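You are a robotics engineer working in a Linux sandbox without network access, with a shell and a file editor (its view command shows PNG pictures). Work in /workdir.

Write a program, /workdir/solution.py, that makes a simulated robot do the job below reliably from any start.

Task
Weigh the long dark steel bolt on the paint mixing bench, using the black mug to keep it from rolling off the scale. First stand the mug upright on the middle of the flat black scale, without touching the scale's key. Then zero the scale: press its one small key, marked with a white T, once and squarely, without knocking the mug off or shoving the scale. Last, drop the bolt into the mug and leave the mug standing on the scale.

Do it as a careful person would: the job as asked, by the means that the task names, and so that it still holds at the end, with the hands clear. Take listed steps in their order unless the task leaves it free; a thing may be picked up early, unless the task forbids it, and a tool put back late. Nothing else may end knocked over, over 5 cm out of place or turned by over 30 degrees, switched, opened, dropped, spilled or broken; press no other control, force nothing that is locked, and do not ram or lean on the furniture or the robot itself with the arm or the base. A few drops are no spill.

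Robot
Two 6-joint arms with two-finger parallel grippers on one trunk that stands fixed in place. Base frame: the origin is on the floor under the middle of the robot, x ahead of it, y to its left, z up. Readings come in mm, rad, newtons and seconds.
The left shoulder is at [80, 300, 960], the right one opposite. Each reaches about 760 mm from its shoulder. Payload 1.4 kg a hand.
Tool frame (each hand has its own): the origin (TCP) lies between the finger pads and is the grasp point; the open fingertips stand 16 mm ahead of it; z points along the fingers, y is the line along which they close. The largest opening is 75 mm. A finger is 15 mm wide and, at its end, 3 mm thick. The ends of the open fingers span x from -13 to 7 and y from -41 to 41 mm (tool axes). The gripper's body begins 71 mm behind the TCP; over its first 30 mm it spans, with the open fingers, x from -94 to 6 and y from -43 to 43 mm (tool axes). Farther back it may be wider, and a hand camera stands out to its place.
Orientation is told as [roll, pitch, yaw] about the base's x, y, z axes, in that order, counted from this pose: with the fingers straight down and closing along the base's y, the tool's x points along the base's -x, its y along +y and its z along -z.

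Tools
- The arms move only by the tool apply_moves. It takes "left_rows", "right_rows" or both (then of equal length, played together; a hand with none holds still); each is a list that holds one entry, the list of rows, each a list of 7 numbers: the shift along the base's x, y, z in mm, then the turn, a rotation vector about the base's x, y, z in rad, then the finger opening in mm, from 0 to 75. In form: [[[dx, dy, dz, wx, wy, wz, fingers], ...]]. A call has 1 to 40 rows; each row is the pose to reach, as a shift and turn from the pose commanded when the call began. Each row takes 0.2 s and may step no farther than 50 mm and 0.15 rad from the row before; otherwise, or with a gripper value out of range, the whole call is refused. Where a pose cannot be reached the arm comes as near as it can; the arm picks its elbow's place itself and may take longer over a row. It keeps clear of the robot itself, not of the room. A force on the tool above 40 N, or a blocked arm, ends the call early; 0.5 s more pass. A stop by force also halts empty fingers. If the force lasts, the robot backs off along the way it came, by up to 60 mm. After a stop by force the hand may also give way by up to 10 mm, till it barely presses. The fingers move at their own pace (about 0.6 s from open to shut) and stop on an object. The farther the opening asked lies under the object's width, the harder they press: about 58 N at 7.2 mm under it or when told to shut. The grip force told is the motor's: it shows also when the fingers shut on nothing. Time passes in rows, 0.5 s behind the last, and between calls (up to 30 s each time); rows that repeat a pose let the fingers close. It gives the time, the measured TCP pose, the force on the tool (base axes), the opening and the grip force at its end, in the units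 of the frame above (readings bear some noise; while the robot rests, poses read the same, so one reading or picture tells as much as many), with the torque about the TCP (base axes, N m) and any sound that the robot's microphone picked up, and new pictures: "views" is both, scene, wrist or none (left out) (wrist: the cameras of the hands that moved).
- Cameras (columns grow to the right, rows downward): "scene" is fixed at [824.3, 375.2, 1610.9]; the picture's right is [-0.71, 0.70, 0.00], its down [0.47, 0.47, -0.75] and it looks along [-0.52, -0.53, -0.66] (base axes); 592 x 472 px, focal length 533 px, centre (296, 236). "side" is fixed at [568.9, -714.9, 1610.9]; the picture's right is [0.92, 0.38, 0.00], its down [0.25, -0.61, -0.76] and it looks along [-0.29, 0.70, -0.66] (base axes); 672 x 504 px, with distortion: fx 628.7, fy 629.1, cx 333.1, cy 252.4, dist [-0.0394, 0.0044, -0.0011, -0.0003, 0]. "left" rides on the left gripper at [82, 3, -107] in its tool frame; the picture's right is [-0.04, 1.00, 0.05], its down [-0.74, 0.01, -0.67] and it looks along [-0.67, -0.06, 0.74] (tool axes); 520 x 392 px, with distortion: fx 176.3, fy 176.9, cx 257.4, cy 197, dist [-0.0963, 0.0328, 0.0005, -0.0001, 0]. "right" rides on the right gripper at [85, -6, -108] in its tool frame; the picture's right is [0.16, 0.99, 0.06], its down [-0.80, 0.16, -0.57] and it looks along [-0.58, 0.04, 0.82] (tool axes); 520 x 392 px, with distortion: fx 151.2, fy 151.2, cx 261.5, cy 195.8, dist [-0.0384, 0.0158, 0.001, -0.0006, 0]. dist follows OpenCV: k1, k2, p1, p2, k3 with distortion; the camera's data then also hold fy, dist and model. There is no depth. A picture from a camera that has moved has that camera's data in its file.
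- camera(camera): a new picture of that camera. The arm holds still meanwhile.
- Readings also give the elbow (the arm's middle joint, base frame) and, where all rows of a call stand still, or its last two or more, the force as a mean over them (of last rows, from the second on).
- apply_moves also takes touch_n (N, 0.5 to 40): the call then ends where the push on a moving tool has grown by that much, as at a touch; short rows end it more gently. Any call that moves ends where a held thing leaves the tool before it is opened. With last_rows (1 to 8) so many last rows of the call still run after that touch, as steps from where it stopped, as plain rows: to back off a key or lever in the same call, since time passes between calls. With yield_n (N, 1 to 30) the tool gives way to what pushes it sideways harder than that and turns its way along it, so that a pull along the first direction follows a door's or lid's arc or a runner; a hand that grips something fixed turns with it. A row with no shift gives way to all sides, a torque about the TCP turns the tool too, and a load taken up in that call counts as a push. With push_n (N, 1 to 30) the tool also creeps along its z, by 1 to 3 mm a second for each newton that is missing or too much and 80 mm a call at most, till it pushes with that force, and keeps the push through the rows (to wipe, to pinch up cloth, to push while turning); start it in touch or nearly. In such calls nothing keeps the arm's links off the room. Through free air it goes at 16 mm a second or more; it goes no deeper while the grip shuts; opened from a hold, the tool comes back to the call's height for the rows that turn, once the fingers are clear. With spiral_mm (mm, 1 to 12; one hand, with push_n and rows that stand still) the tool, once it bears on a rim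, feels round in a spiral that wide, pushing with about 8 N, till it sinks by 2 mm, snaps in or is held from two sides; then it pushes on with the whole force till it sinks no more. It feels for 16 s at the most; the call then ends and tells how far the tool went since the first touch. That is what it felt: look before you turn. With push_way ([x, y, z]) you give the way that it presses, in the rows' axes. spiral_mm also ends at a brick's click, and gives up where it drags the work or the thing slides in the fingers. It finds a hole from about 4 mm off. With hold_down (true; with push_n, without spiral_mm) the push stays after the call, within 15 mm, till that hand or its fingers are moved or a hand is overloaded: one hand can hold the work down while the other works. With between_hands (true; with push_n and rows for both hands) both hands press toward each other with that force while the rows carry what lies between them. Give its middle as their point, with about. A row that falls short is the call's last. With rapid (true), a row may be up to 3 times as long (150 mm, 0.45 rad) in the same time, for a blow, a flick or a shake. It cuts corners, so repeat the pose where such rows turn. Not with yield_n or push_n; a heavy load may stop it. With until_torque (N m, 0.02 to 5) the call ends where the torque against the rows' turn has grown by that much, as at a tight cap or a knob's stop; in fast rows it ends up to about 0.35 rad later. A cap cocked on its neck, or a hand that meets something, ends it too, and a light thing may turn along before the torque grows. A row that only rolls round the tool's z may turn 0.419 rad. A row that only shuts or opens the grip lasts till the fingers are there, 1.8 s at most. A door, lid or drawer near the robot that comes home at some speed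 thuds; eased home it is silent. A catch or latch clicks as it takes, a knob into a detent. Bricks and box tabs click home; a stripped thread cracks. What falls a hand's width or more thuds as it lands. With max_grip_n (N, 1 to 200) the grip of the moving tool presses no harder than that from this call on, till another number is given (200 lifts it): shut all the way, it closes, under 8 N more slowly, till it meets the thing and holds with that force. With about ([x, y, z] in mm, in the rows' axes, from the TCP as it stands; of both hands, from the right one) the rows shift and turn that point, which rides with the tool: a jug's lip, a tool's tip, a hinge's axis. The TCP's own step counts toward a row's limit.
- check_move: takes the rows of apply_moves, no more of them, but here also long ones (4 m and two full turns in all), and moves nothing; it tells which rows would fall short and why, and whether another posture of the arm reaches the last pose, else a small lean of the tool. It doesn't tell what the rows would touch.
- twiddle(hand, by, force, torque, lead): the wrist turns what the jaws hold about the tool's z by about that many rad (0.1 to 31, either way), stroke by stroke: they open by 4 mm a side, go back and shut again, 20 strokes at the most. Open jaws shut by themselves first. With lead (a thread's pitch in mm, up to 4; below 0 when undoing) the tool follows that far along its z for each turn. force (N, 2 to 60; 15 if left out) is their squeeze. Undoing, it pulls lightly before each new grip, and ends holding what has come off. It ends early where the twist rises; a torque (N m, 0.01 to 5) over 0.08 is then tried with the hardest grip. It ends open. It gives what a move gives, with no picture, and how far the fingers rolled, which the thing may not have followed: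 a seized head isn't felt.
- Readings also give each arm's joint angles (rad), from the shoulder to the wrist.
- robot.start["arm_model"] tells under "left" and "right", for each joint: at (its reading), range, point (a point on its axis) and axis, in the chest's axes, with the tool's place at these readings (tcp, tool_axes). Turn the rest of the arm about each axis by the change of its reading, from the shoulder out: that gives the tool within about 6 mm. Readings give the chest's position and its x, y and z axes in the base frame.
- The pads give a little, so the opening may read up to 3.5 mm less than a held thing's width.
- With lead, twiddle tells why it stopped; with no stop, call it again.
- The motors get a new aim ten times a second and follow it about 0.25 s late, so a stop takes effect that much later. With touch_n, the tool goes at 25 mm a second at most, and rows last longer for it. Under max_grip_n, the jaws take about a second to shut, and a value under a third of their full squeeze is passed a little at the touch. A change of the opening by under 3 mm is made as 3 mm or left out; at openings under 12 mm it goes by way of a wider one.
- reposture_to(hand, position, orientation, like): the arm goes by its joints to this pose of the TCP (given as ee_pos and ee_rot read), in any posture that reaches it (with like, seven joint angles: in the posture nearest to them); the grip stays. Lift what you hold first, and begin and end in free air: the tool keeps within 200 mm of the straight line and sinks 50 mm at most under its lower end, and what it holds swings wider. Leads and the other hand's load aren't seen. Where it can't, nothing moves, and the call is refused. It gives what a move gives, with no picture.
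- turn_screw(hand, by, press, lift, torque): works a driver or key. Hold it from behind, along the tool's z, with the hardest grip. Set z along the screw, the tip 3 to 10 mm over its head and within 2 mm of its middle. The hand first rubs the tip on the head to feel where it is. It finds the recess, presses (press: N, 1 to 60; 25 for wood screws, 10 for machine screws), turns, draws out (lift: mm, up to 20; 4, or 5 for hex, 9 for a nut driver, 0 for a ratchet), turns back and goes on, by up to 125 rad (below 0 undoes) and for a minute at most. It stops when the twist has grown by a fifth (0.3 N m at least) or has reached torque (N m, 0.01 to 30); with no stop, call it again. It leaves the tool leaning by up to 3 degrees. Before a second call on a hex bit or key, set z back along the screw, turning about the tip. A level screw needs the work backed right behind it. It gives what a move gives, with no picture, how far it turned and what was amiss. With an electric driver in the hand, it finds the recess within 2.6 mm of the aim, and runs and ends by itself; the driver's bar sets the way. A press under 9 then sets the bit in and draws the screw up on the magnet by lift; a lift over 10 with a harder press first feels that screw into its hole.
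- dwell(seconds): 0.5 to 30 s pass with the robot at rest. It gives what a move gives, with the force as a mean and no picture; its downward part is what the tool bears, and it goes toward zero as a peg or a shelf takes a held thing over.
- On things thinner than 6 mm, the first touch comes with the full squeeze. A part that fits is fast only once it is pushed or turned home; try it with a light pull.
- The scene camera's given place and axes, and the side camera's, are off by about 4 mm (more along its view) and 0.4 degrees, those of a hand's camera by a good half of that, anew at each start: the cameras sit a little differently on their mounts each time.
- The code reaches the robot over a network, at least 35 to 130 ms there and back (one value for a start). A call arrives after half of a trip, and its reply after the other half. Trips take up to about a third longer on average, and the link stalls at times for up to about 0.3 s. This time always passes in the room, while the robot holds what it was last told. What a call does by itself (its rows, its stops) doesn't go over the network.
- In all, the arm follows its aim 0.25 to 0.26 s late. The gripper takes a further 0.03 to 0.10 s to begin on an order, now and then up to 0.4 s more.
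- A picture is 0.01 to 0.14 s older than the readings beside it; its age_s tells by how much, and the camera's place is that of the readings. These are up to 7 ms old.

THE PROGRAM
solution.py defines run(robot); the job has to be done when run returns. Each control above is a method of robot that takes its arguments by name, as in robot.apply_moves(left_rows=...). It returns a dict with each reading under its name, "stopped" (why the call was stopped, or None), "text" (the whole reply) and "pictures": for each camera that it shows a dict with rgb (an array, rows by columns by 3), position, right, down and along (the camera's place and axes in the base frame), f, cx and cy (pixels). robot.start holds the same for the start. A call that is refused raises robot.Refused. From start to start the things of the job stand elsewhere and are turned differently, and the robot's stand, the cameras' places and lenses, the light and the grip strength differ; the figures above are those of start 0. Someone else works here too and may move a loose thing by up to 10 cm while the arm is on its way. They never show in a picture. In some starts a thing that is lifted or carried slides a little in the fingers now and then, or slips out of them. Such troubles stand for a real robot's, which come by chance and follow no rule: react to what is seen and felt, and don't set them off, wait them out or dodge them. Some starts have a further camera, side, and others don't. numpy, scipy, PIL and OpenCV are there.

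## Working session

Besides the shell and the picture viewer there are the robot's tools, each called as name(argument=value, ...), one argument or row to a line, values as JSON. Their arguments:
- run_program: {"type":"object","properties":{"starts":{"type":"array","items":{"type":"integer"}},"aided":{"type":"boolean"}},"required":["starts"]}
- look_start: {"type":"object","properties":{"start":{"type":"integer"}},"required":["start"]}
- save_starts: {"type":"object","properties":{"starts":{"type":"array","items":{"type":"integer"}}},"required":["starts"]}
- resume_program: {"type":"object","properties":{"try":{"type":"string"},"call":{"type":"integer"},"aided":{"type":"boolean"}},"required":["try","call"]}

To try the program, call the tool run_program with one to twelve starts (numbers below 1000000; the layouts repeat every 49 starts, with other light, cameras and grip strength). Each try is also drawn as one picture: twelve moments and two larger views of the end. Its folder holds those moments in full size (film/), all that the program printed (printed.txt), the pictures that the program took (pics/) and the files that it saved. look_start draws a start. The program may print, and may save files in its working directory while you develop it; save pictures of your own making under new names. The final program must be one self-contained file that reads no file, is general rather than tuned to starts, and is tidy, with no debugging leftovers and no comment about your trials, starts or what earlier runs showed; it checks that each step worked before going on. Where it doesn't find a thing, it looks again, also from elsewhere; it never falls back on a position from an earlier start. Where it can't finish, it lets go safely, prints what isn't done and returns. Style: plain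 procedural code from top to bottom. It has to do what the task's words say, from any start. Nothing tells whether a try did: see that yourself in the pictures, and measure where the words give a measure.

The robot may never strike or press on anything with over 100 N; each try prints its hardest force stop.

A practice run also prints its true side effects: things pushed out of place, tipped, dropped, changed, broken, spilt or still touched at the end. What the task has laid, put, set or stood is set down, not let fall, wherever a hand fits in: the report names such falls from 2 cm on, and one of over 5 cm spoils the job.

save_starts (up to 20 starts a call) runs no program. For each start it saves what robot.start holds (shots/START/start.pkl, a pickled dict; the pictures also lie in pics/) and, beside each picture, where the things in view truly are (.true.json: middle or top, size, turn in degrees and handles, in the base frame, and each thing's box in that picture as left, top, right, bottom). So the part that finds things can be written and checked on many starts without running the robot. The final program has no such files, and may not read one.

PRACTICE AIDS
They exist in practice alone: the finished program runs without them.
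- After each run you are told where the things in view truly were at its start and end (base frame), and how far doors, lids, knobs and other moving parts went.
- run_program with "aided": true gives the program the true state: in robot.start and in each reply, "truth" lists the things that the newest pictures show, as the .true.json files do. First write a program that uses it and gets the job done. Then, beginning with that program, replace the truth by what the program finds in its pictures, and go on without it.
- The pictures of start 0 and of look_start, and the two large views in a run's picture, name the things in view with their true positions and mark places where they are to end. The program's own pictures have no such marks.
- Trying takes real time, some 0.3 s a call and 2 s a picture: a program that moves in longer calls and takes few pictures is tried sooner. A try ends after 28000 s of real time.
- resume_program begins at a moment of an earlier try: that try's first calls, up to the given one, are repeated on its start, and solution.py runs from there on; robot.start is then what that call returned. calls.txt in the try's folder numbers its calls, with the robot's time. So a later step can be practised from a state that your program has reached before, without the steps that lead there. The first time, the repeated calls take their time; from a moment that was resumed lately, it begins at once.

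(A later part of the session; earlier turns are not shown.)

```bash
cd /workdir && wc -l src/* && cat src/10_head* src/20_body*
```

```text
  115 src/10_head.py
   69 src/20_body.py
  195 src/30_vision.py
  249 src/35_search.py
  175 src/40_motion.py
  128 src/45_plan.py
  506 src/50_task.py
 1437 total
"""Weigh a bolt: stand the mug on the scale, press the tare key, put the bolt into the mug.

Things are found by matching their outlines to the pictures. The fixed cameras give rough places;
each hand measures its own tilt against the level scale and then aims with its own camera.
Lengths are in mm and angles in rad. A pose is a pair (position, rotation matrix).
"""
import contextlib
import itertools
from types import SimpleNamespace

import cv2
import numpy as np
from scipy.ndimage import gaussian_filter1d, map_coordinates, maximum_filter
from scipy.optimize import least_squares
from scipy.spatial.transform import Rotation

DEG = np.pi / 180
X, Y, Z = np.eye(3)
SIDES = {"left": 1, "right": -1}

# The robot, in base or tool axes.
FINGERS_DOWN = np.diag([-1.0, 1.0, -1.0])
ARM_BASE = np.array([60.0, 300.0, 960.0])
SHOULDER_OFFSET, UPPER_ARM, FOREARM, WRIST_LINK = 20.0, 264.0, 252.3, 74.0
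WRIST = np.array([-44.0, 0.0, -166.4])
FINGERTIP = np.array([-1.0, 0.0, 16.0])
FINGER_Z, FINGER_REAR = (-56, -45, -30, 0, 16), 6.0
FINGER_FRONT, FINGER_THICKNESS = (-94, -80, -52, -22, -8), (24, 21, 16, 6.5, 3)

# The part of the bench that is searched, the height at which the search begins,
# and how far at most the bench reaches from the scale's middle toward the robot.
BENCH_X, BENCH_Y, BENCH_Z, BENCH_FRONT = (290.0, 800.0), (-560.0, 490.0), 880.0, 195.0

# The scale: origin in the middle of its top, x from the display toward the far edge.
SCALE_HALF, SCALE_CORNER, SCALE_HEIGHT = (110.0, 85.0), 20.0, 18.0
DISPLAY, DISPLAY_HALF = np.array([-87.0, 0.0, 0.3]), (12.6, 31.0)
KEY = np.array([-86.0, -55.0, 3.0])
PAN = np.array([13.0, 0.0, 0.0])

# The mug: origin in the middle of its rim, z upward, x toward the handle.
MUG_RADIUS, MUG_WALL, MUG_HEIGHT, HANDLE_REACH = 39.0, 4.0, 95.0, 77.0

# The bolt: origin in its middle, z toward the head.
BOLT_HALF, SHANK_RADIUS, HEAD_RADIUS, HEAD_LENGTH = 32.5, 6.0, 10.2, 8.0
BOLT_REST_HEIGHT, BOLT_REST_SLOPE = 8.3, 5 * DEG

# The red spray gun cups: radius at several heights.
CUP_PROFILE = ((38.0, 12.0), (38.0, 45.0), (38.0, 78.0), (24.0, 96.0), (11.0, 115.0))

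# How high the hands travel above the bench, and the carried mug above the scale.
TRAVEL_HEIGHT, MUG_CLEARANCE = 185.0, 21.0

# How far outward an idle arm is swung.
PARKING = 42 * DEG

# Finger openings.
MUG_OPENING, BOLT_OPENING, RELEASE_OPENING = 38.0, 36.0, 23.0


class Trouble(Exception):
    """A step could not be done."""


# ---------------------------------------------------------------- geometry

def unit(v):
    return v / (np.linalg.norm(v, axis=-1, keepdims=True) + 1e-12)


def turn(vector):
    return Rotation.from_rotvec(vector).as_matrix()


def turn_vector(rotation):
    return Rotation.from_matrix(rotation).as_rotvec()


def heading(v):
    return np.arctan2(v[..., 1], v[..., 0])


def bearing(angle):
    return np.stack([np.cos(angle), np.sin(angle), np.zeros_like(angle)], -1)


def wrapped(angle):
    return (angle + np.pi) % (2 * np.pi) - np.pi


def level_distance(a, b):
    return np.linalg.norm((a - b)[..., :2], axis=-1)


def to_world(pose, points):
    return pose[0] + points @ pose[1].T


def to_local(pose, points):
    return (points - pose[0]) @ pose[1]


def box(xs, ys, zs):
    return np.array(list(itertools.product(xs, ys, zs)), float)


def lying_bolt(yaw, slope=BOLT_REST_SLOPE):
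    """Rotation of a resting bolt with its head toward yaw."""
    return turn(yaw * Z) @ turn((np.pi / 2 - slope) * Y)


def beyond_edge(scale, points):
    """How far points lie outside the scale's outline, seen from above."""
    return (np.abs(to_local(scale, points)[..., :2]) - SCALE_HALF).max(-1)


# ---------------------------------------------------------------- the robot's body

def arm_base(hand):
    return ARM_BASE * [1, SIDES[hand], 1]


def read_pose(reading, hand):
    rotation = Rotation.from_euler("xyz", reading[hand + "_ee_rot"]).as_matrix() @ FINGERS_DOWN
    return np.array(reading[hand + "_ee_pos"], float), rotation


def finger_section(z):
    """Corners of a finger's cross-section at a tool z, with its inner face at y = 0."""
    front, thickness = (np.interp(z, FINGER_Z, profile) for profile in (FINGER_FRONT, FINGER_THICKNESS))
    return box((front, FINGER_REAR), (0, thickness), (z,))


def hand_parts(opening):
    """Convex pieces of the gripper in tool axes: slices of the fingers, the rail and the motor."""
    levels = np.linspace(FINGER_Z[0], FINGER_Z[-1], 19)
    parts = [(np.vstack([finger_section(a), finger_section(b)]) + opening / 2 * Y) * [1, side, 1]
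             for a, b in zip(levels, levels[1:]) for side in (1, -1)]
    return parts + [box((-95, -44, 7), (-46, 0, 46), (-56, -88)), box((-75, -13), (-31, 0, 31), (-88, -120, -150))]


def camera_parts():
    return [box((10, 45, 80), (-8, 8), (-128, -110)), box((70, 110), (-22, 0, 22), (-138, -100))]


def hand_points(opening):
    return np.unique(np.vstack(hand_parts(opening) + camera_parts()), axis=0)


def arm_parts(reading, hand):
    """Convex pieces of a whole arm in the base frame."""
    pose = read_pose(reading, hand)
    local = hand_parts(reading[hand + "_gripper_width"]) + camera_parts()
    wrist, elbow = to_world(pose, WRIST), np.array(reading[hand + "_elbow"], float)
    outward = bearing(heading(wrist - arm_base(hand)))
    across = np.cross(Z, outward)
    link = unit(pose[1][:, 2] - (pose[1][:, 2] @ across) * across)
    joints = [arm_base(hand) - 60 * Z, arm_base(hand) + SHOULDER_OFFSET * outward, elbow,
              wrist - WRIST_LINK * link, wrist, wrist + 55 * np.cross(link, across)]
    ball = 44 * unit(box((-1, 0, 1), (-1, 0, 1), (-1, 0, 1)))
    hump = elbow + 55 * np.cross(unit(joints[3] - elbow), across)
    links = list(zip(joints, joints[1:])) + [(elbow, hump, joints[3])]
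    return [to_world(pose, part) for part in local] + [np.vstack([end + ball for end in ends]) for ends in links]


def reach_margin(hand, wrist, rotation):
    """How far poses of the wrist lie inside the arm's reach and joint ranges, in mm (2 mm to a degree)."""
    wrist = wrist - arm_base(hand)
    outward = bearing(heading(wrist))
    across = np.cross(Z, outward)
    along = rotation[..., 2]
    sideways = (along * across).sum(-1)
    link = unit(along - sideways[..., None] * across)
    span = wrist - WRIST_LINK * link - SHOULDER_OFFSET * outward
    length = np.linalg.norm(span, axis=-1)
    corner = np.arccos(np.clip((length ** 2 + FOREARM ** 2 - UPPER_ARM ** 2) / (2 * length * FOREARM), -1, 1))
    forearm_slope = np.arctan2(span[..., 2], (span * outward).sum(-1)) - corner
    bend = wrapped(forearm_slope - np.arctan2(link[..., 2], (link * outward).sum(-1))) / DEG
    unrolled = np.cross(across, link)
    roll = np.arccos(np.clip((unrolled * rotation[..., 0]).sum(-1), -1, 1)) / DEG
    swing = np.abs(np.arcsin(np.clip(sideways, -1, 1))) / DEG
    angles = np.minimum.reduce([101.5 - bend, bend + 73, 117 - roll, 80 - swing])
    return np.minimum.reduce([UPPER_ARM + FOREARM - length, length - 200, 2 * angles])
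```

```bash
cd /workdir && cat src/30_vision*
```

```text
# ---------------------------------------------------------------- pictures

def project(view, points):
    """Pixels of points in the base frame; points behind the camera land far outside the picture."""
    local = (points - view["eye"]) @ view["axes"]
    depth = np.maximum(local[..., 2], 1.0)
    x, y = local[..., 0] / depth, local[..., 1] / depth
    k1, k2, p1, p2, k3 = view["dist"]
    r2 = x * x + y * y
    near = r2 < 8
    r2 = np.minimum(r2, 8)
    gain = np.maximum(1 + r2 * (k1 + r2 * (k2 + r2 * k3)), 0.6)
    u = x * gain + near * (2 * p1 * x * y + p2 * (r2 + 2 * x * x))
    v = y * gain + near * (p1 * (r2 + 2 * y * y) + 2 * p2 * x * y)
    return np.stack([u, v], -1) * view["focal"] + view["centre"]


def sample(image, pixels):
    return map_coordinates(image, [pixels[..., 1], pixels[..., 0]], order=1, cval=np.nan)


def shade(view, points):
    """Logarithm of the brightness at points in the base frame, NaN where they are hidden."""
    return np.log(sample(view["grey"], project(view, points)))


def without(view, parts, border=2):
    """The view with everything blanked that convex parts cover."""
    mask = np.zeros(view["grey"].shape, np.uint8)
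    for part in parts:
        ahead = part[(part - view["eye"]) @ view["axes"][:, 2] > 5]
        if len(ahead) > 2:
            pixels = np.clip(project(view, ahead), -5000, 5000)
            cv2.fillConvexPoly(mask, cv2.convexHull(np.round(pixels).astype(np.int32)), 1)
    mask = cv2.dilate(mask, np.ones((2 * border + 1,) * 2, np.uint8))
    return dict(view, grey=np.where(mask, np.nan, view["grey"]))


def make_view(reading, camera, shift=np.zeros(3), tilt=np.eye(3)):
    """A picture with the robot blanked out; shift and tilt (about the wrist) correct the camera's place."""
    picture = reading["pictures"][camera]
    rgb = np.asarray(picture["rgb"], np.float32)
    view = {"name": camera, "rgb": rgb, "grey": cv2.GaussianBlur(rgb.mean(2), (0, 0), 0.6) + 12,
            "eye": np.array(picture["position"], float),
            "axes": np.array([picture["right"], picture["down"], picture["along"]], float).T,
            "focal": np.array([picture["f"], picture.get("fy", picture["f"])]),
            "centre": np.array([picture["cx"], picture["cy"]]) - 0.5,
            "dist": picture.get("dist", np.zeros(5))}
    for hand in SIDES:
        if hand != camera:
            view = without(view, arm_parts(reading, hand), 5)
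    if camera in SIDES:
        pose = read_pose(reading, camera)
        view = without(view, [to_world(pose, part) for part in hand_parts(reading[camera + "_gripper_width"])], 3)
        wrist, fix = to_world(pose, WRIST), pose[1] @ tilt @ pose[1].T
        view.update(eye=wrist + fix @ (view["eye"] - wrist), axes=fix @ view["axes"])
    return dict(view, eye=view["eye"] + shift)


# ---------------------------------------------------------------- outlines
# An outline is an array with one row for each sample of an edge: its point, its direction,
# a direction toward the brighter side, and its weight. It depends on where the eye is.

def edge_rows(points, tangents, brighter, weight):
    rows = np.empty((len(points), 10))
    rows[:, 0:3], rows[:, 3:6], rows[:, 6:9], rows[:, 9] = points, tangents, brighter, weight
    return rows


def rounded_rectangle(half, corner, count):
    """Points round a level rectangle, and their outward directions."""
    points, outward = [], []
    for sign, t in itertools.product((1, -1), np.linspace(-0.85, 0.85, count)):
        points += [[sign * half[0], t * (half[1] - corner / 2), 0], [t * (half[0] - corner / 2), sign * half[1], 0]]
        outward += [sign * X, sign * Y]
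    for direction in bearing(np.arange(15, 360, 30) * DEG) if corner else ():
        points.append(np.sign(direction) * [half[0] - corner, half[1] - corner, 0] + corner * direction)
        outward.append(direction)
    return np.array(points), np.array(outward)


def scale_outline(eye):
    rim, outward = rounded_rectangle(SCALE_HALF, SCALE_CORNER, 14)
    facing = ((eye - rim) * outward).sum(1) > 0
    rim[:, 2] = np.where(facing, 1 - SCALE_HEIGHT, -0.5)
    glass, away = rounded_rectangle(DISPLAY_HALF, 0, 8)
    return np.vstack([edge_rows(rim, np.cross(Z, outward), outward, np.where(facing, 0.4, 1.0)),
                      edge_rows(glass + DISPLAY, np.cross(Z, away), -away, 1.5)])


def cylinder_sides(eye, radius, heights, weight=1.0):
    spread = np.arccos(min(radius / max(np.hypot(eye[0], eye[1]), 1e-6), 1.0))
    return np.vstack([edge_rows(radius * outward + np.outer(heights, Z), Z, outward, weight)
                      for outward in bearing(heading(eye) + np.array([spread, -spread]))])


def cylinder_arc(eye, radius, height, near, brighter, count, weight=1.0):
    """The near or far arc of a circle round z; brighter is (outward, upward)."""
    spread = np.arccos(min(radius / max(np.hypot(eye[0], eye[1]), 1e-6), 1.0))
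    steps = np.linspace(-0.85, 0.85, count)
    outward = bearing(heading(eye) + (spread * steps if near else np.pi + (np.pi - spread) * steps))
    return edge_rows(radius * outward + height * Z, np.cross(Z, outward),
                     brighter[0] * outward + brighter[1] * Z, weight)


def mug_outline(eye):
    rows = [cylinder_sides(eye, MUG_RADIUS, np.linspace(10 - MUG_HEIGHT, -8, 14)),
            cylinder_arc(eye, MUG_RADIUS, -2.0, True, (0, 1), 20, 1.8),
            cylinder_arc(eye, MUG_RADIUS - 1, 1.5 - MUG_HEIGHT, True, (0, -1), 12, 0.5)]
    if eye[2] > 10:
        rows.append(cylinder_arc(eye, MUG_RADIUS - 0.7, -0.5, False, (0, -1), 16, 0.8))
    return np.vstack(rows)


def bolt_outline(eye):
    neck = BOLT_HALF - HEAD_LENGTH
    hidden = np.clip(9 * (eye[2] - neck) / np.hypot(eye[0], eye[1]), 0, 25)
    return np.vstack([cylinder_sides(eye, SHANK_RADIUS, np.linspace(3 - BOLT_HALF, neck - 3 - hidden, 12)),
                      cylinder_sides(eye, HEAD_RADIUS, np.linspace(neck + 2, BOLT_HALF - 2, 3)),
                      cylinder_arc(eye, HEAD_RADIUS - 0.5, BOLT_HALF, eye[2] < BOLT_HALF, (0, 1), 8),
                      cylinder_arc(eye, SHANK_RADIUS - 0.5, -BOLT_HALF, eye[2] > -BOLT_HALF, (0, -1), 5)])


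def scale_parts(scale):
    return [to_world(scale, box((-1, 1), (-1, 1), (0, -1)) * [*SCALE_HALF, SCALE_HEIGHT])]


def cylinder_points(radius, heights):
    return np.vstack([radius * bearing(np.arange(12) * 30 * DEG) + height * Z for height in heights])


def mug_parts(mug):
    return [to_world(mug, cylinder_points(MUG_RADIUS + 3, (2, -MUG_HEIGHT))),
            to_world(mug, box((MUG_RADIUS, HANDLE_REACH), (-14, 14), (-6, -84)))]


def bolt_parts():
    return [cylinder_points(SHANK_RADIUS, np.linspace(-BOLT_HALF, BOLT_HALF, 9)),
            cylinder_points(HEAD_RADIUS, (BOLT_HALF - HEAD_LENGTH, BOLT_HALF))]


def find_edges(view, outline, pose, reach):
    """Match the outline's visible samples to the strongest fitting edge within reach pixels."""
    rows = outline(to_local(pose, view["eye"]))
    points = to_world(pose, rows[:, :3])
    pixels = project(view, points)
    tangents = project(view, points + 0.3 * rows[:, 3:6] @ pose[1].T) - pixels
    brighter = project(view, points + 0.3 * rows[:, 6:9] @ pose[1].T) - pixels
    normals = unit(tangents[:, ::-1] * [-1, 1])
    normals *= np.sign((normals * brighter).sum(1, keepdims=True))
    offsets = np.arange(-reach - 0.75, reach + 0.8, 0.25)
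    profile = sample(view["grey"], pixels[:, None] + offsets[:, None] * normals[:, None])
    rise = profile[:, 6:] - profile[:, :-6]
    seen = np.isfinite(rise[:, rise.shape[1] // 2])
    rise = np.nan_to_num(rise) * (1 - 0.3 * (offsets[3:-3] / max(reach, 4)) ** 2)
    best = rise.argmax(1)
    level = profile[np.arange(len(best)), best + 3]
    found = (rise.max(1) > 2.5 + 0.03 * level) & (best > 0) & (best < rise.shape[1] - 1)
    matches = {"points": rows[:, :3], "weight": rows[:, 9], "normals": normals, "found": found,
               "targets": pixels + offsets[best + 3, None] * normals, "miss": offsets[best + 3]}
    return {key: value[seen] for key, value in matches.items()}, rows[:, 9].sum()


def support(view, outline, pose):
    """Share of the visible outline that lies on fitting edges, and the share that is visible."""
    tolerance = max(1.2, 1.2 * view["focal"][0] / np.linalg.norm(pose[0] - view["eye"]))
    edges, total = find_edges(view, outline, pose, tolerance + 2)
    visible = edges["weight"].sum()
    good = edges["weight"][edges["found"] & (np.abs(edges["miss"]) <= tolerance)].sum()
    return good / max(visible, 0.4 * total), visible / total


def fit_outline(view, outline, start, spread, reaches=(5, 3, 2), prior=None, axes=np.eye(3)):
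    """Refine a pose. spread tells how far it may lie from prior, along and about the given axes."""
    prior = prior or start
    spread = np.array(spread, float)

    def posed(state):
        change = state * spread
        return prior[0] + axes @ change[:3], turn(axes @ change[3:]) @ prior[1]

    def misfit(state, edges, softness):
        pixels = project(view, to_world(posed(state), edges["points"]))
        miss = ((pixels - edges["targets"]) * edges["normals"]).sum(1) / softness
        return np.r_[np.sign(miss) * np.sqrt(np.log1p(miss ** 2)) * edges["weight"] * edges["found"], state]

    state = np.r_[(start[0] - prior[0]) @ axes, turn_vector(start[1] @ prior[1].T) @ axes] / spread
    for reach in reaches:
        edges, _ = find_edges(view, outline, posed(state), reach)
        if edges["found"].sum() < 8:
            break
        state = least_squares(misfit, state + 1e-3, args=(edges, max(0.7, reach / 3)), method="lm", max_nfev=120).x
    return posed(state)
```

```bash
cd /workdir && cat src/35_search*
```

```text
# ---------------------------------------------------------------- searching the bench

def bench_grid(height, step, near=None, radius=0.0):
    xs, ys = (BENCH_X, BENCH_Y) if near is None else [(c - radius, c + radius) for c in near[:2]]
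    x, y = np.meshgrid(np.arange(*xs, step), np.arange(*ys, step), indexing="ij")
    return np.stack([x, y, np.full_like(x, height)], -1)


def correlate(image, kernel):
    return cv2.filter2D(image.astype(np.float32), -1, kernel.astype(np.float32), borderType=cv2.BORDER_CONSTANT)


def peaks(score, count, apart):
    places = np.argwhere((score == maximum_filter(score, apart)) & (score > 1e-3))
    return sorted(map(tuple, places), key=lambda place: -score[place])[:count]


def mean_seen(values):
    """Mean over the last axis in which hidden samples count as zero, unless they are few."""
    return np.nansum(values, -1) / np.maximum(np.isfinite(values).sum(-1), 0.5 * values.shape[-1])


def is_colourless(view, points):
    pixels = project(view, points)
    colour = np.nansum([sample(view["rgb"][..., k], pixels) + 12 for k in range(3)], 1) + 1e-6
    colour /= np.median(view["rgb"][::8, ::8], (0, 1)) + 12
    return colour.max() < 1.35 * colour.min()


def best_of(fits, least):
    """The pose with the best rating among (rating, pose) pairs, or None if none rates high enough."""
    rating, pose = max(fits, key=lambda fit: fit[0], default=(0, None))
    return pose if rating >= least else None


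def rate_scale(view, pose):
    """A scale has to fit its outline and to show a bright display."""
    glass, away = rounded_rectangle(DISPLAY_HALF, 0, 4)
    contrast = (shade(view, to_world(pose, DISPLAY + glass - 3 * away))
                - shade(view, to_world(pose, DISPLAY + glass + 5 * away)))
    return support(view, scale_outline, pose)[0] * (mean_seen(np.clip(contrast, -0.2, 0.2)) > 0.13)


def search_scale(view):
    step = 4.0
    grid = bench_grid(BENCH_Z + SCALE_HEIGHT, step)
    slope = np.nan_to_num(np.gradient(cv2.GaussianBlur(shade(view, grid), (0, 0), 0.7)))
    slope /= np.linalg.norm(slope, axis=0) + 0.05
    rotations, rows, scores = turn(np.outer(np.arange(-180, 180, 4) * DEG, Z)), scale_outline(Z), []
    for rotation in rotations:
        cells = np.round(rows[:, :3] @ rotation.T / step).astype(int)[:, :2]
        half = np.abs(cells).max()
        kernel = np.zeros((2 * half + 1, 2 * half + 1, 3))
        np.add.at(kernel, tuple((cells + half).T), rows[:, 6:9] @ rotation.T * rows[:, 9:])
        scores.append(correlate(slope[0], kernel[..., 0]) + correlate(slope[1], kernel[..., 1]))
    best = np.argmax(scores, 0)
    if view["name"] in SIDES:
        spread, reaches = (30, 30, 20, 0.1, 0.1, 0.2), (14, 10, 8, 6, 4, 3, 2)
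    else:
        spread, reaches = (20, 20, 0.1, 1e-3, 1e-3, 0.2), (5, 3, 2)
    poses = [fit_outline(view, scale_outline, (grid[place], rotations[best[place]]), spread, reaches)
             for place in peaks(np.max(scores, 0), 3, 13)]
    return best_of([(rate_scale(view, pose), pose) for pose in poses], 0.66)


def rate_mug(view, pose, rim_contrast=0.42):
    """A mug has to fit its outline and to show a bright rim on a black body."""
    toward = heading(to_local(pose, view["eye"]))
    front = bearing(toward + np.linspace(-0.9, 0.9, 11))
    rim = shade(view, to_world(pose, (MUG_RADIUS - MUG_WALL / 2) * front))
    body = to_world(pose, MUG_RADIUS * front - 22 * Z)
    plausible = is_colourless(view, body) and mean_seen(np.clip(rim - shade(view, body), -0.6, 0.6)) > rim_contrast
    return support(view, mug_outline, pose)[0] * plausible


def search_mug(view, foot):
    """The pose of an upright mug whose foot is at about that height."""
    step = 2.0
    grid = bench_grid(foot + MUG_HEIGHT, step)
    level = shade(view, grid)
    ridge = cv2.morphologyEx(np.nan_to_num(level, nan=10.0), cv2.MORPH_TOPHAT, np.ones((9, 9), np.uint8))
    ridge = np.where(np.isfinite(level), np.minimum(ridge, 0.35), 0)
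    off_rim = np.abs(np.hypot(*np.mgrid[-26:27, -26:27]) * step - (MUG_RADIUS - MUG_WALL / 2))
    ring, beside = off_rim < 2.5, (off_rim > 7) & (off_rim < 12)
    score = correlate(ridge, ring / ring.sum() - 0.7 * beside / beside.sum())
    if view["name"] in SIDES:
        spread, reaches = (20, 20, 6, 0.015, 0.015, 1e-4), (10, 6, 4, 2)
    else:
        spread, reaches = (20, 20, 0.1, 1e-3, 1e-3, 1e-4), (4, 3, 2)
    poses = [fit_outline(view, mug_outline, (grid[place], np.eye(3)), spread, reaches)
             for place in peaks(score, 8, 9)]
    return best_of([(rate_mug(view, pose), pose) for pose in poses], 0.52)


def handle_evidence(view, pose):
    """For directions round the mug, 5 degrees apart: how much the picture shows a handle there."""
    outward = bearing(np.arange(72) * 5 * DEG)[:, None]
    arc = np.linspace(-65, 65, 9)[:, None] * DEG
    eye = to_local(pose, view["eye"])

    def shades(swell, shift=0.0):
        points = (outward * (MUG_RADIUS + (33 + swell) * np.cos(arc)) + shift * np.cross(Z, outward)
                  + Z * ((30 + swell) * np.sin(arc) - 44))
        ray = unit(points - eye)
        along = eye + ray[..., None, :] * (np.linalg.norm(eye) + np.arange(-120, 200, 6))[:, None]
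        on_body = (np.hypot(along[..., 0], along[..., 1]) < MUG_RADIUS + 1) & (np.abs(along[..., 2] + 47) < 49)
        return np.where(on_body.any(-1), np.nan, shade(view, to_world(pose, points)))

    handle = shades(0)
    contrast = np.fmax(np.fmin(shades(11), shades(-11)), np.fmin(shades(0, 14), shades(0, -14))) - handle
    return np.nansum(np.clip(contrast, 0, 0.3) - 0.1, 1)


def steel_view(view, grid, before=None):
    """The picture as a map from above, dark where something small stands out from what it lies on.

    What it lies on is taken from an earlier picture of the same camera, if one is given.
    """
    step = grid[1, 0, 0] - grid[0, 0, 0]
    pixels = project(view, grid).astype(np.float32)
    seen = np.isfinite(sample(view["grey"], pixels))
    rgb, ground = (cv2.remap(source["rgb"], pixels, None, cv2.INTER_LINEAR, borderMode=cv2.BORDER_REPLICATE)
                   for source in (view, before or view))
    if before is None:
        ground = cv2.medianBlur(np.round(rgb).astype(np.uint8), 2 * int(32 / step) + 1)
    change = np.log((rgb + 12) / (ground + 12.0)).astype(np.float32)
    darker = -change.mean(2)
    bluer = cv2.GaussianBlur(change[..., 2] - change[..., 0], (0, 0), 1.3 / step)
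    steel = np.abs(darker) / 0.45 + np.minimum(bluer / 0.1, 1.0) * (ground.mean(2) > 0.65 * np.median(ground))
    strongest = cv2.dilate(cv2.GaussianBlur(steel * seen, (0, 0), 3 / step), np.ones((15, 15), np.uint8))
    steel = np.clip(2 * steel / np.maximum(strongest, 1.0) - 0.5, 0, 1)
    steel = cv2.GaussianBlur(cv2.morphologyEx(steel, cv2.MORPH_CLOSE, np.ones((3, 3), np.uint8)), (0, 0), 0.7)
    slope = np.linalg.norm(np.gradient(cv2.GaussianBlur(np.log(rgb.mean(2) + 12), (0, 0), 2 / step), step), axis=0)
    _, labels, stats, _ = cv2.connectedComponentsWithStats(((slope < 0.02) & seen).astype(np.uint8), connectivity=4)
    return {"name": view["name"], "grey": np.where(seen, 100 - 80 * steel, np.nan), "darker": darker, "slope": slope,
            "plain": labels * (stats[labels, cv2.CC_STAT_AREA] * step ** 2 > 8000),
            "eye": view["eye"], "axes": np.array([Y, X, -Z]).T,
            "focal": np.full(2, (view["eye"][2] - grid[0, 0, 2]) / step),
            "centre": (view["eye"] - grid[0, 0])[[1, 0]] / step, "dist": np.zeros(5)}


def rate_bolt(view, pose):
    """How well the bolt's silhouette matches the map; it has to be dark and crisp, on one plain surface."""
    mask = np.zeros(view["grey"].shape, np.uint8)
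    for part in bolt_parts():
        pixels = np.clip(project(view, to_world(pose, part)), -2000, 2000)
        cv2.fillConvexPoly(mask, cv2.convexHull(np.round(16 * pixels).astype(np.int32)), 1, cv2.LINE_8, 4)
    away, seen = cv2.distanceTransform(1 - mask, cv2.DIST_L2, 3), np.isfinite(view["grey"])
    close, around = seen & (away < 8), seen & (away > 7) & (away < 14)
    if (mask * seen).sum() < max(0.75 * mask.sum(), 200) or around.sum() < 300 or np.ptp(view["grey"][close]) < 40:
        return 0.0
    plain = np.bincount(view["plain"][around], minlength=2)[1:].max() / around.sum()
    darker = np.percentile(view["darker"][mask > 0], 65)
    crisp = np.percentile(view["slope"][seen & (away < 2)], 70)
    return -np.corrcoef(mask[close], view["grey"][close])[0, 1] * min(plain / 0.7, darker / 0.15, crisp / 0.03, 1.0)


def search_bolt(view, near, radius):
    """The pose of a bolt that lies on the bench, within radius of near if that is given."""
    step = 1.5
    grid = bench_grid(BENCH_Z + BOLT_REST_HEIGHT, step, near, radius + 3 * BOLT_HALF)
    view = steel_view(view, grid)
    steel = np.nan_to_num((100 - view["grey"]) / 80, nan=0.3)
    clutter = np.maximum(steel, 0.6 * (view["plain"] == 0))
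    yaws, scores = np.arange(0, 180, 10) * DEG, []
    for yaw in yaws:
        along, across = np.abs(np.tensordot(turn(-yaw * Z)[:2, :2], np.mgrid[-40:41, -40:41] * step, 1))
        bar = (along < BOLT_HALF + 3) & (across < SHANK_RADIUS + 1)
        sides = (along < BOLT_HALF) & (across > 17) & (across < 28)
        ends = (along > BOLT_HALF + 12) & (along < BOLT_HALF + 25) & (across < 10)
        scores.append(correlate(steel, bar / bar.sum())
                      - 0.7 * correlate(clutter, sides / sides.sum() + ends / ends.sum()))
    best = np.argmax(scores, 0)
    poses = [fit_outline(view, bolt_outline, (grid[place], lying_bolt(yaws[best[place]] + flip)),
                         (10, 10, 0.1, 1e-3, 1e-3, 0.3), (6, 4, 2))
             for place in peaks(np.max(scores, 0), 4, 17) for flip in (0, np.pi)]
    return best_of([(rate_bolt(view, pose), pose) for pose in poses], 0.72)


def search_changes(views, before, scale):
    """The pose of a bolt, each end resting on the bench or the scale, that explains how pictures have changed."""
    def resting(points, height):
        return points + (height + SCALE_HEIGHT * (beyond_edge(scale, points) < 0))[..., None] * Z

    def changed(points):
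        return mean_seen(np.concatenate([100 - sample(view["grey"], project(view, points)) for view in maps], -1)) / 80

    maps = [steel_view(new, bench_grid(BENCH_Z + BOLT_REST_HEIGHT, 1.5), old) for new, old in zip(views, before)]
    grid = bench_grid(BENCH_Z, 2.0).reshape(-1, 1, 3)
    spots = grid[np.argsort(-changed(resting(grid, BOLT_REST_HEIGHT) + box((-8, 0, 8), (-8, 0, 8), (0,))))[:900]]
    yaws = np.arange(0, 360, 8) * DEG
    heads, tips = resting(spots + 28 * bearing(yaws), HEAD_RADIUS), resting(spots - 28 * bearing(yaws), SHANK_RADIUS)
    middles, along = (heads + tips) / 2, unit(heads - tips)
    axes = np.stack([along, np.cross(Z, along), 0 * along], -2)
    inside = np.vstack([box(range(-28, 29, 7), (-3, 3), (0,)), box((28,), (-8, 8), (0,))])
    outside = np.vstack([box(range(-28, 15, 7), (-15, 15), (0,)), box((-42, 42), (-5, 0, 5), (0,))])
    score = changed(middles[..., None, :] + inside @ axes) - changed(middles[..., None, :] + outside @ axes)
    best = np.unravel_index(score.argmax(), score.shape)
    print("CHANGE", score[best], middles[best], yaws[best[1]] / DEG)  #D
    return best_of([(score[best], (middles[best], lying_bolt(yaws[best[1]], np.arcsin(along[best][2]))))], 0.5)


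def spray_cups(views):
    """The tall red cups that stand near the work, as columns (x, y, radius, top)."""
    grid = bench_grid(BENCH_Z, 5.0, np.array([550.0, 100.0]), 520)[..., None, :]
    body = np.vstack([cylinder_points(radius - 5, (height - 5,))[::2] for radius, height in CUP_PROFILE])
    inside, outside = [], []
    for view in views:
        colour = cv2.blur(view["rgb"] + 12, (3, 3)) / (np.median(view["rgb"][::8, ::8], (0, 1)) + 12)
        red = (colour[..., 0] > 1.2 * colour[..., 1]).astype(np.uint8)
        red = cv2.morphologyEx(red, cv2.MORPH_CLOSE, np.ones((7, 7))) + 0 * view["grey"]
        toward = bearing(heading(view["eye"] - grid))
        around = [side * (radius + 7) * np.cross(Z, toward) + height * Z
                  for radius, height in CUP_PROFILE for side in (1, -1)]
        around += [45 * toward, 85 * Z - 45 * toward]
        inside.append(sample(red, project(view, grid + body)))
        outside.append(sample(red, project(view, grid + np.concatenate(around, -2))))
    inside, outside = np.concatenate(inside, -1), np.concatenate(outside, -1)
    score = cv2.GaussianBlur(np.nansum(inside - 0.6, -1) - 0.7 * np.nansum(outside, -1), (0, 0), 1.0)
    print("CUPS", *[np.r_[grid[place][0, :2], score[place]] for place in peaks(score, 3, 25)])  #D
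    return np.reshape([[*grid[place][0, :2], radius, BENCH_Z + height]
                       for place in peaks(score - 0.7, 3, 25) for radius, height in CUP_PROFILE], (-1, 4))


def search_key(view, near):
    """The middle of the key's white mark, close to where it is expected, or None."""
    spots = box(np.arange(-14, 14.1, 0.5), np.arange(-14, 14.1, 0.5), (0,))
    spots = spots[np.linalg.norm(spots, axis=1) < 14]
    for radius in (14, 9):
        points = near + spots * radius / 14
        level = np.nan_to_num(np.exp(shade(view, points)))
        if not level.max() > 1.2 * np.median(level) > 0:
            return None
        near = np.average(points, 0, np.maximum(level - (level.max() + np.median(level)) / 2, 0))
    return near


def display_digits(view, scale):
    """How many digits stand before the "g" on the display, or None if it cannot be read."""
    across = np.arange(-26.0, 26.1)
    glass = box(np.arange(-4, 7), -across, (0,)).reshape(-1, len(across), 3)
    ink = gaussian_filter1d(-shade(view, to_world(scale, DISPLAY + glass)).mean(0), 1.5)
    if not np.ptp(ink) > 0.04:
        return None
    layouts = {digits: (np.abs(across) < half) & (np.abs(across - space) > 4)
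               for digits, half, space in ((1, 15, -1), (2, 21, 5), (3, 25, 10.5))}
    return best_of([(np.corrcoef(ink, layout)[0, 1], digits) for digits, layout in layouts.items()], 0.5)
```

```bash
cd /workdir && cat src/40_motion* src/45_plan*
```

```text
# ---------------------------------------------------------------- moving and looking
# Poses are kept in a frame in which all cameras and both hands agree on the scale's place.

def hand_rotation(yaw, pitch, lean=0.0):
    """Fingers down, pitched forward, leaned about the forward direction, and turned to face yaw."""
    angles = np.stack(np.broadcast_arrays(yaw, lean, -np.asarray(pitch)), -1)
    return Rotation.from_euler("ZXY", angles).as_matrix() @ FINGERS_DOWN


def tool_pose(job, hand):
    pose = read_pose(job.reading, hand)
    rotation = pose[1] @ job.tilt[hand]
    return to_world(pose, WRIST) + job.shift[hand] - rotation @ WRIST, rotation


def margin(job, hand, position, rotation):
    as_read = rotation @ job.tilt[hand].T
    return reach_margin(hand, position + rotation @ WRIST - job.shift[hand], as_read)


def azimuth(hand, position):
    return heading(position - arm_base(hand))


def width(job, hand):
    return job.reading[hand + "_gripper_width"]


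def heard_click(job):
    return "click" in str(job.reading.get("heard"))


def send(job, hand, shifts, turns=np.zeros(3), **options):
    """Play rows of shifts and turns; tells why the call stopped early, or None."""
    rows = np.empty((len(shifts), 7))
    rows[:, :3], rows[:, 3:6], rows[:, 6] = shifts, turns, job.opening[hand]
    job.reading = job.robot.apply_moves(**{hand + "_rows": [rows.tolist()]}, **options)
    return job.reading["stopped"]


def set_fingers(job, hand, opening, **options):
    job.opening[hand] = opening
    send(job, hand, np.zeros((3, 3)), **options)


def move_by(job, hand, shift, speed=60.0, **options):
    count = int(np.clip(np.ceil(np.linalg.norm(shift) / (0.2 * speed)), 1, 40))
    return send(job, hand, np.outer(np.arange(1, count + 1) / count, shift), **options)


def move_to(job, hand, pose, speed=150.0, keep_level=False, **options):
    """Swing round the arm's base to a pose, pitching forward on the way where the reach asks for it."""
    start, base = tool_pose(job, hand), arm_base(hand)
    sweep = wrapped(azimuth(hand, pose[0]) - azimuth(hand, start[0]))
    back = turn(-sweep * Z)
    travel, twist = back @ (pose[0] - base) - (start[0] - base), turn_vector(back @ pose[1] @ start[1].T)
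    effort = max(np.linalg.norm(pose[0] - start[0]), 350 * (np.linalg.norm(twist) + abs(sweep)))
    count = int(np.ceil(1.5 * effort / (0.2 * speed))) + 1
    share = (1 - np.cos(np.linspace(0, np.pi, count + 1)))[:, None] / 2
    swing = turn(share * sweep * Z)
    positions = base + np.einsum("nij,nj->ni", swing, start[0] - base + share * travel)
    rotations = swing @ turn(share * twist) @ start[1]
    if not keep_level:
        axes = np.cross(bearing(azimuth(hand, positions)), Z) * np.sin(np.pi * share)
        paths = [turn(extra * DEG * axes) @ rotations for extra in range(0, min(3 * count, 40), 3)]
        rotations = max(paths, key=lambda path: min(np.floor(margin(job, hand, positions, path).min()), 6))
    if count > 40:
        half = count // 2
        return (move_to(job, hand, (positions[half], rotations[half]), speed, keep_level, **options)
                or move_to(job, hand, pose, speed, keep_level, **options))
    return send(job, hand, positions[1:] - start[0], turn_vector(rotations[1:] @ start[1].T), **options)


def arrive(job, hand, pose, tolerance=12.0, speed=150.0):
    """Move through free air and make up for the arm's lag; a hand that meets something draws back."""
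    for _ in range(3):
        stopped = move_to(job, hand, pose, speed) or ""
        if "left the tool" in stopped or "out of reach" in job.reading["text"]:
            continue
        gap = pose[0] - tool_pose(job, hand)[0]
        if stopped or np.linalg.norm(gap) > 45:
            move_by(job, hand, 30 * Z if stopped else 30 * Z - gap)
            raise Trouble(f"something is in the {hand} hand's way")
        if np.linalg.norm(gap) < tolerance:
            return


def lower(job, hand, goal, beyond=0.0, step=2.5):
    """Sink in small steps to the goal, or at most beyond it; tells "there", "touch" or "click".

    The joints' friction hides light touches from the force reading, so a touch is taken to be
    where the soft arm stops following its command.
    """
    heights = [tool_pose(job, hand)[0][2]]
    for _ in range(60):
        gap = goal - tool_pose(job, hand)[0]
        if gap[2] > beyond - 1.5:
            return "there"
        started = heights[0] - heights[-1] > 2.0
        if len(heights) > (3 if started else 6) and heights[-4] - heights[-1] < 0.6 * step:
            return "touch"
        moving = len(heights) < 2 or heights[-2] - heights[-1] > 0.5 * step
        sideways = np.clip(0.5 * gap[:2], -2, 2) * moving
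        send(job, hand, np.array([[*sideways, -(np.clip(-gap[2] / 3, step, 8) if moving else step)]]))
        if heard_click(job):
            return "click"
        heights.append(tool_pose(job, hand)[0][2])
    return "touch"


def lift(job, hand, height, speed=60.0):
    """Rise by a height, making up for the way that the soft arm has been pressed or loaded."""
    goal = tool_pose(job, hand)[0][2] + height
    for _ in range(3):
        gap = goal - tool_pose(job, hand)[0][2]
        if gap < 4 or move_by(job, hand, gap * Z, speed):
            break


def easy_pose(job, hand, position, pitch=15 * DEG):
    """The pose at a position that faces away from the arm's base and is pitched no more than needed."""
    rotations = hand_rotation(azimuth(hand, position), np.arange(pitch, 80 * DEG, 2 * DEG))
    return position, rotations[np.argmax(np.minimum(margin(job, hand, position, rotations), 15))]


def go_over(job, hand, pose):
    """Go to a pose by way of the free air above everything on the bench."""
    height = BENCH_Z + TRAVEL_HEIGHT
    for end in (tool_pose(job, hand), pose):
        if end[0][2] < height - 20:
            arrive(job, hand, raised(job, hand, end, height), 30)
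    arrive(job, hand, pose)


def raised(job, hand, pose, height):
    """The pose straight above another, pitched away from the arm's base as far as the reach asks."""
    position = np.r_[pose[0][:2], height]
    rotations = turn(np.outer(np.arange(0, 60, 2) * DEG, np.cross(bearing(azimuth(hand, position)), Z))) @ pose[1]
    return position, rotations[np.argmax(np.minimum(margin(job, hand, position, rotations), 12))]


def park(job, hand, outward=PARKING):
    if job.parked.get(hand) != outward:
        position = arm_base(hand) + 260 * bearing(np.float64(SIDES[hand] * outward))
        go_over(job, hand, easy_pose(job, hand, np.r_[position[:2], BENCH_Z + TRAVEL_HEIGHT]))
        job.parked[hand] = outward


def park_both(job, outward=PARKING):
    for hand in sorted(SIDES, key=lambda hand: hand in job.parked):
        park(job, hand, outward)


def travel(job, hand, pose):
    """Take a hand out over the bench, with the other one out of its way."""
    park(job, "left" if hand == "right" else "right")
    job.parked.pop(hand, None)
    go_over(job, hand, pose)


def look(job, camera):
    reply = job.robot.camera(camera=camera)
    job.reading = {**job.reading, **reply}
    return make_view(job.reading, camera, job.shift[camera], job.tilt.get(camera))


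def lookout(job, hand, target, back=130.0):
    """Bring the hand's camera over a place on the bench and take a picture."""
    outward = bearing(azimuth(hand, target))
    radius = np.clip(level_distance(target, arm_base(hand)) - back, 240, 480)
    position = np.r_[(arm_base(hand) + radius * outward)[:2], BENCH_Z + TRAVEL_HEIGHT]
    travel(job, hand, easy_pose(job, hand, position))
    return look(job, hand)


# ---------------------------------------------------------------- choosing poses

def reach_cost(job, hand, positions, rotations, headroom):
    """Grows where a pose, or the one headroom above it, nears the end of the arm's reach."""
    room = np.minimum(*(margin(job, hand, positions + up * Z, rotations) for up in (0, headroom)))
    return 0.3 * np.maximum(25 - room, 0) + 20 * np.maximum(8 - room, 0)


def clash_cost(positions, rotations, opening, obstacles):
    """Grows where the hand, at a pose or on its way down to it, nears columns (x, y, radius, top)."""
    points = positions[:, None] + np.einsum("nij,pj->npi", rotations, hand_points(opening))
    gap = np.full(points.shape[:2], np.inf)
    for x, y, radius, top in obstacles:
        gap = np.minimum(gap, np.maximum(np.hypot(points[..., 0] - x, points[..., 1] - y) - radius, points[..., 2] - top))
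    return 0.15 * np.maximum(25 - gap.min(1), 0) ** 2


def mug_columns(mug):
    return np.array([[*mug[0][:2], MUG_RADIUS, mug[0][2]],
                     [*to_world(mug, (HANDLE_REACH - 18) * X)[:2], 18, mug[0][2] - 5]])


def rim_grasp(rim, yaw, pitch, side):
    """The tool pose that holds the wall on the left (1) or right (-1) of a mug, the fingers' width centred on it."""
    depth = np.interp(pitch, [35 * DEG, 65 * DEG], [32, 22])
    sin, cos = np.sin(pitch), np.cos(pitch)
    tip_width = FINGER_REAR - FINGER_FRONT[-1]
    taper = np.arctan2(FINGER_FRONT[-1] - FINGER_FRONT[-3], FINGER_Z[-1] - FINGER_Z[-3])
    tip = FINGERTIP[2] * sin - FINGER_REAR * cos
    rear = tip - depth * np.tan(pitch)
    front = tip + tip_width * cos + (depth - tip_width * sin) * np.tan(taper - pitch)
    to_rim = [(rear + front) / 2, -side * (MUG_RADIUS - MUG_WALL), depth - FINGER_REAR * sin - FINGERTIP[2] * cos]
    return rim - turn(np.multiply.outer(yaw, Z)) @ to_rim, hand_rotation(yaw, pitch)


def angle_to_handle(mug, yaw, side):
    return np.abs(wrapped(yaw + side * 100 * DEG - heading(mug[1][:, 0])))


def plan_mug(job, hand, mug, goal):
    """One pitch and side that serve at both ends of the carry, with a yaw for each end."""
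    offsets = np.arange(-45, 46, 5) * DEG
    plans = []
    for pitch, side in itertools.product(np.arange(26, 72, 2) * DEG, (1, -1)):
        take, put = (azimuth(hand, rim) + offsets for rim in (mug[0], goal))
        take_cost = (reach_cost(job, hand, *rim_grasp(mug[0], take, pitch, side), 50) + 15 * offsets ** 2
                     + 0.02 * np.maximum(100 - angle_to_handle(mug, take, side) / DEG, 0) ** 2)
        put_cost = reach_cost(job, hand, *rim_grasp(goal, put, pitch, side), 35) + 15 * offsets ** 2
        plans.append(SimpleNamespace(cost=pitch / DEG - side + take_cost.min() + put_cost.min(), pitch=pitch, side=side,
                                     take_yaw=take[take_cost.argmin()], put_yaw=put[put_cost.argmin()]))
    return min(plans, key=lambda plan: plan.cost)


def plan_press(job, hand):
    """The cost of the most upright rotation that reaches the key and keeps clear of the mug, and that rotation."""
    key, mug = to_world(job.scale, KEY), job.mug
    offset, pitch, lean = (box(range(-90, 91, 10), range(0, 50, 3), range(-12, 13, 6)) * DEG).T
    rotations = hand_rotation(azimuth(hand, key) + offset, pitch, lean)
    positions = key - rotations @ FINGERTIP
    hides_display = azimuth(hand, key) + offset > heading(job.scale[1][:, 0]) + 60 * DEG
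    cost = (reach_cost(job, hand, positions, rotations, 45) + clash_cost(positions, rotations, 0, mug_columns(mug))
            + (pitch + 1.5 * np.abs(lean)) / DEG + 4 * offset ** 2 + 5 * hides_display)
    return cost.min(), rotations[cost.argmin()]


def bolt_grasp(bolt, flip, pitch, lean, along, up=0.0):
    """The tool pose whose fingertips stand up from the ground, on both sides of a point along the bolt."""
    yaw = heading(bolt[1][:, 2]) + flip
    rotation, down = hand_rotation(yaw, pitch, lean), hand_rotation(yaw, 0 * pitch, lean)[..., 2]
    position = bolt[0] + np.multiply.outer(along, bolt[1][:, 2]) - rotation @ FINGERTIP
    corners = box((FINGER_FRONT[-1], FINGER_REAR), (-8, 8), (FINGERTIP[2],))
    above = position[..., 2] + (rotation[..., 2, :] @ corners.T).min(-1) - (bolt[0][2] - BOLT_REST_HEIGHT)
    return position - ((above - up) / down[..., 2])[..., None] * down, rotation


def finger_room(scale, bolt, along):
    """The shift of an open hand that brings its finger into the gap between the bolt and the scale's side."""
    point, across = to_world(bolt, along * Z), bolt[1][:, 1]
    gap = beyond_edge(scale, point)
    return across * (beyond_edge(scale, point + across) - gap) * np.clip((BOLT_OPENING - gap) / 2, 0, 10) * (gap > 0)


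def bolt_depths(held, pitches):
    """For each pitch: how far the held bolt's middle can go below the rim, and how far forward of the mug's axis."""
    points = np.vstack([hand_points(RELEASE_OPENING), to_world(held, np.vstack(bolt_parts()))]) - held[0]
    forward = np.arange(-8, 9, 2.0)
    points = np.einsum("nij,pj->npi", hand_rotation(0.0, pitches), points)[:, None] + forward[:, None, None] * X
    radius = np.hypot(points[..., 0], points[..., 1])
    over_rim = (radius > MUG_RADIUS - MUG_WALL - 6) & (radius < HANDLE_REACH + 10)
    depth = np.where(over_rim, points[..., 2] - 4, points[..., 2] + MUG_HEIGHT - 20).min(-1)
    return depth.max(1), forward[(depth - 0.05 * np.abs(forward)).argmax(1)]


def plan_release(job, hand, held):
    """The pose that holds the bolt deepest in the mug with the fingers clear of its wall, and its cost."""
    pitches, offsets = np.arange(20, 71, 5) * DEG, np.arange(-30, 31, 10) * DEG
    depth, forward = (np.repeat(value, len(offsets)) for value in bolt_depths(held, pitches))
    pitch, offset, _ = box(pitches, offsets, (0,)).T
    yaw = azimuth(hand, job.mug[0]) + offset
    rotations = hand_rotation(yaw, pitch)
    positions = job.mug[0] + forward[:, None] * bearing(yaw) - np.outer(depth, Z) - rotations @ held[0]
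    cost = reach_cost(job, hand, positions, rotations, 55) - depth + 10 * offset ** 2 + 0.1 * pitch / DEG
    return (positions[cost.argmin()], rotations[cost.argmin()]), cost.min()


def plan_bolt(job, hand, bolt, obstacles):
    """The best grasp (flip, pitch, lean, along) after its cost: in reach, clear, firm, and going deep into the mug."""
    leans = np.arange(-35, 36, 5) * DEG
    obstacles = obstacles[level_distance(obstacles[:, :3], bolt[0]) < 220]
    body = np.vstack(camera_parts() + hand_parts(BOLT_OPENING)[:2])
    plans = []
    for flip, pitch, along in itertools.product((0, np.pi), np.arange(-15, 41, 5) * DEG, range(-16, 14, 4)):
        tool = bolt_grasp(bolt, flip, pitch, 0.0, along)
        held = to_local(tool, bolt[0]), tool[1].T @ bolt[1]
        head = to_world(held, bolt_parts()[1] * [0.8, 0.8, 1])
        if np.maximum(np.interp(head[:, 2], FINGER_Z, FINGER_FRONT) - head[:, 0], head[:, 0] - FINGER_REAR).min() < 5:
            continue
        positions, rotations = bolt_grasp(bolt, flip, pitch + 0 * leans, leans, along + 0 * leans)
        body_height = positions[:, 2] + (rotations[:, 2] @ body.T).min(1) - (bolt[0][2] - BOLT_REST_HEIGHT)
        bite = (BOLT_REST_HEIGHT + along * np.sin(BOLT_REST_SLOPE) - 10 * np.abs(np.sin(leans))) / np.cos(leans)
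        from_edge = abs(beyond_edge(job.scale, to_world(bolt, along * Z)))
        cost = (plan_release(job, hand, held)[1] + reach_cost(job, hand, positions, rotations, 40)
                + clash_cost(positions, rotations, BOLT_OPENING, obstacles) + 0.1 * np.maximum(28 - body_height, 0) ** 2
                + 0.04 * (leans / DEG) ** 2 + 12 * np.maximum(5 - bite, 0) ** 2 + 2 * max(30 - from_edge, 0))
        plans.append((cost.min(), (flip, pitch, leans[cost.argmin()], along)))
    return min(plans)
```

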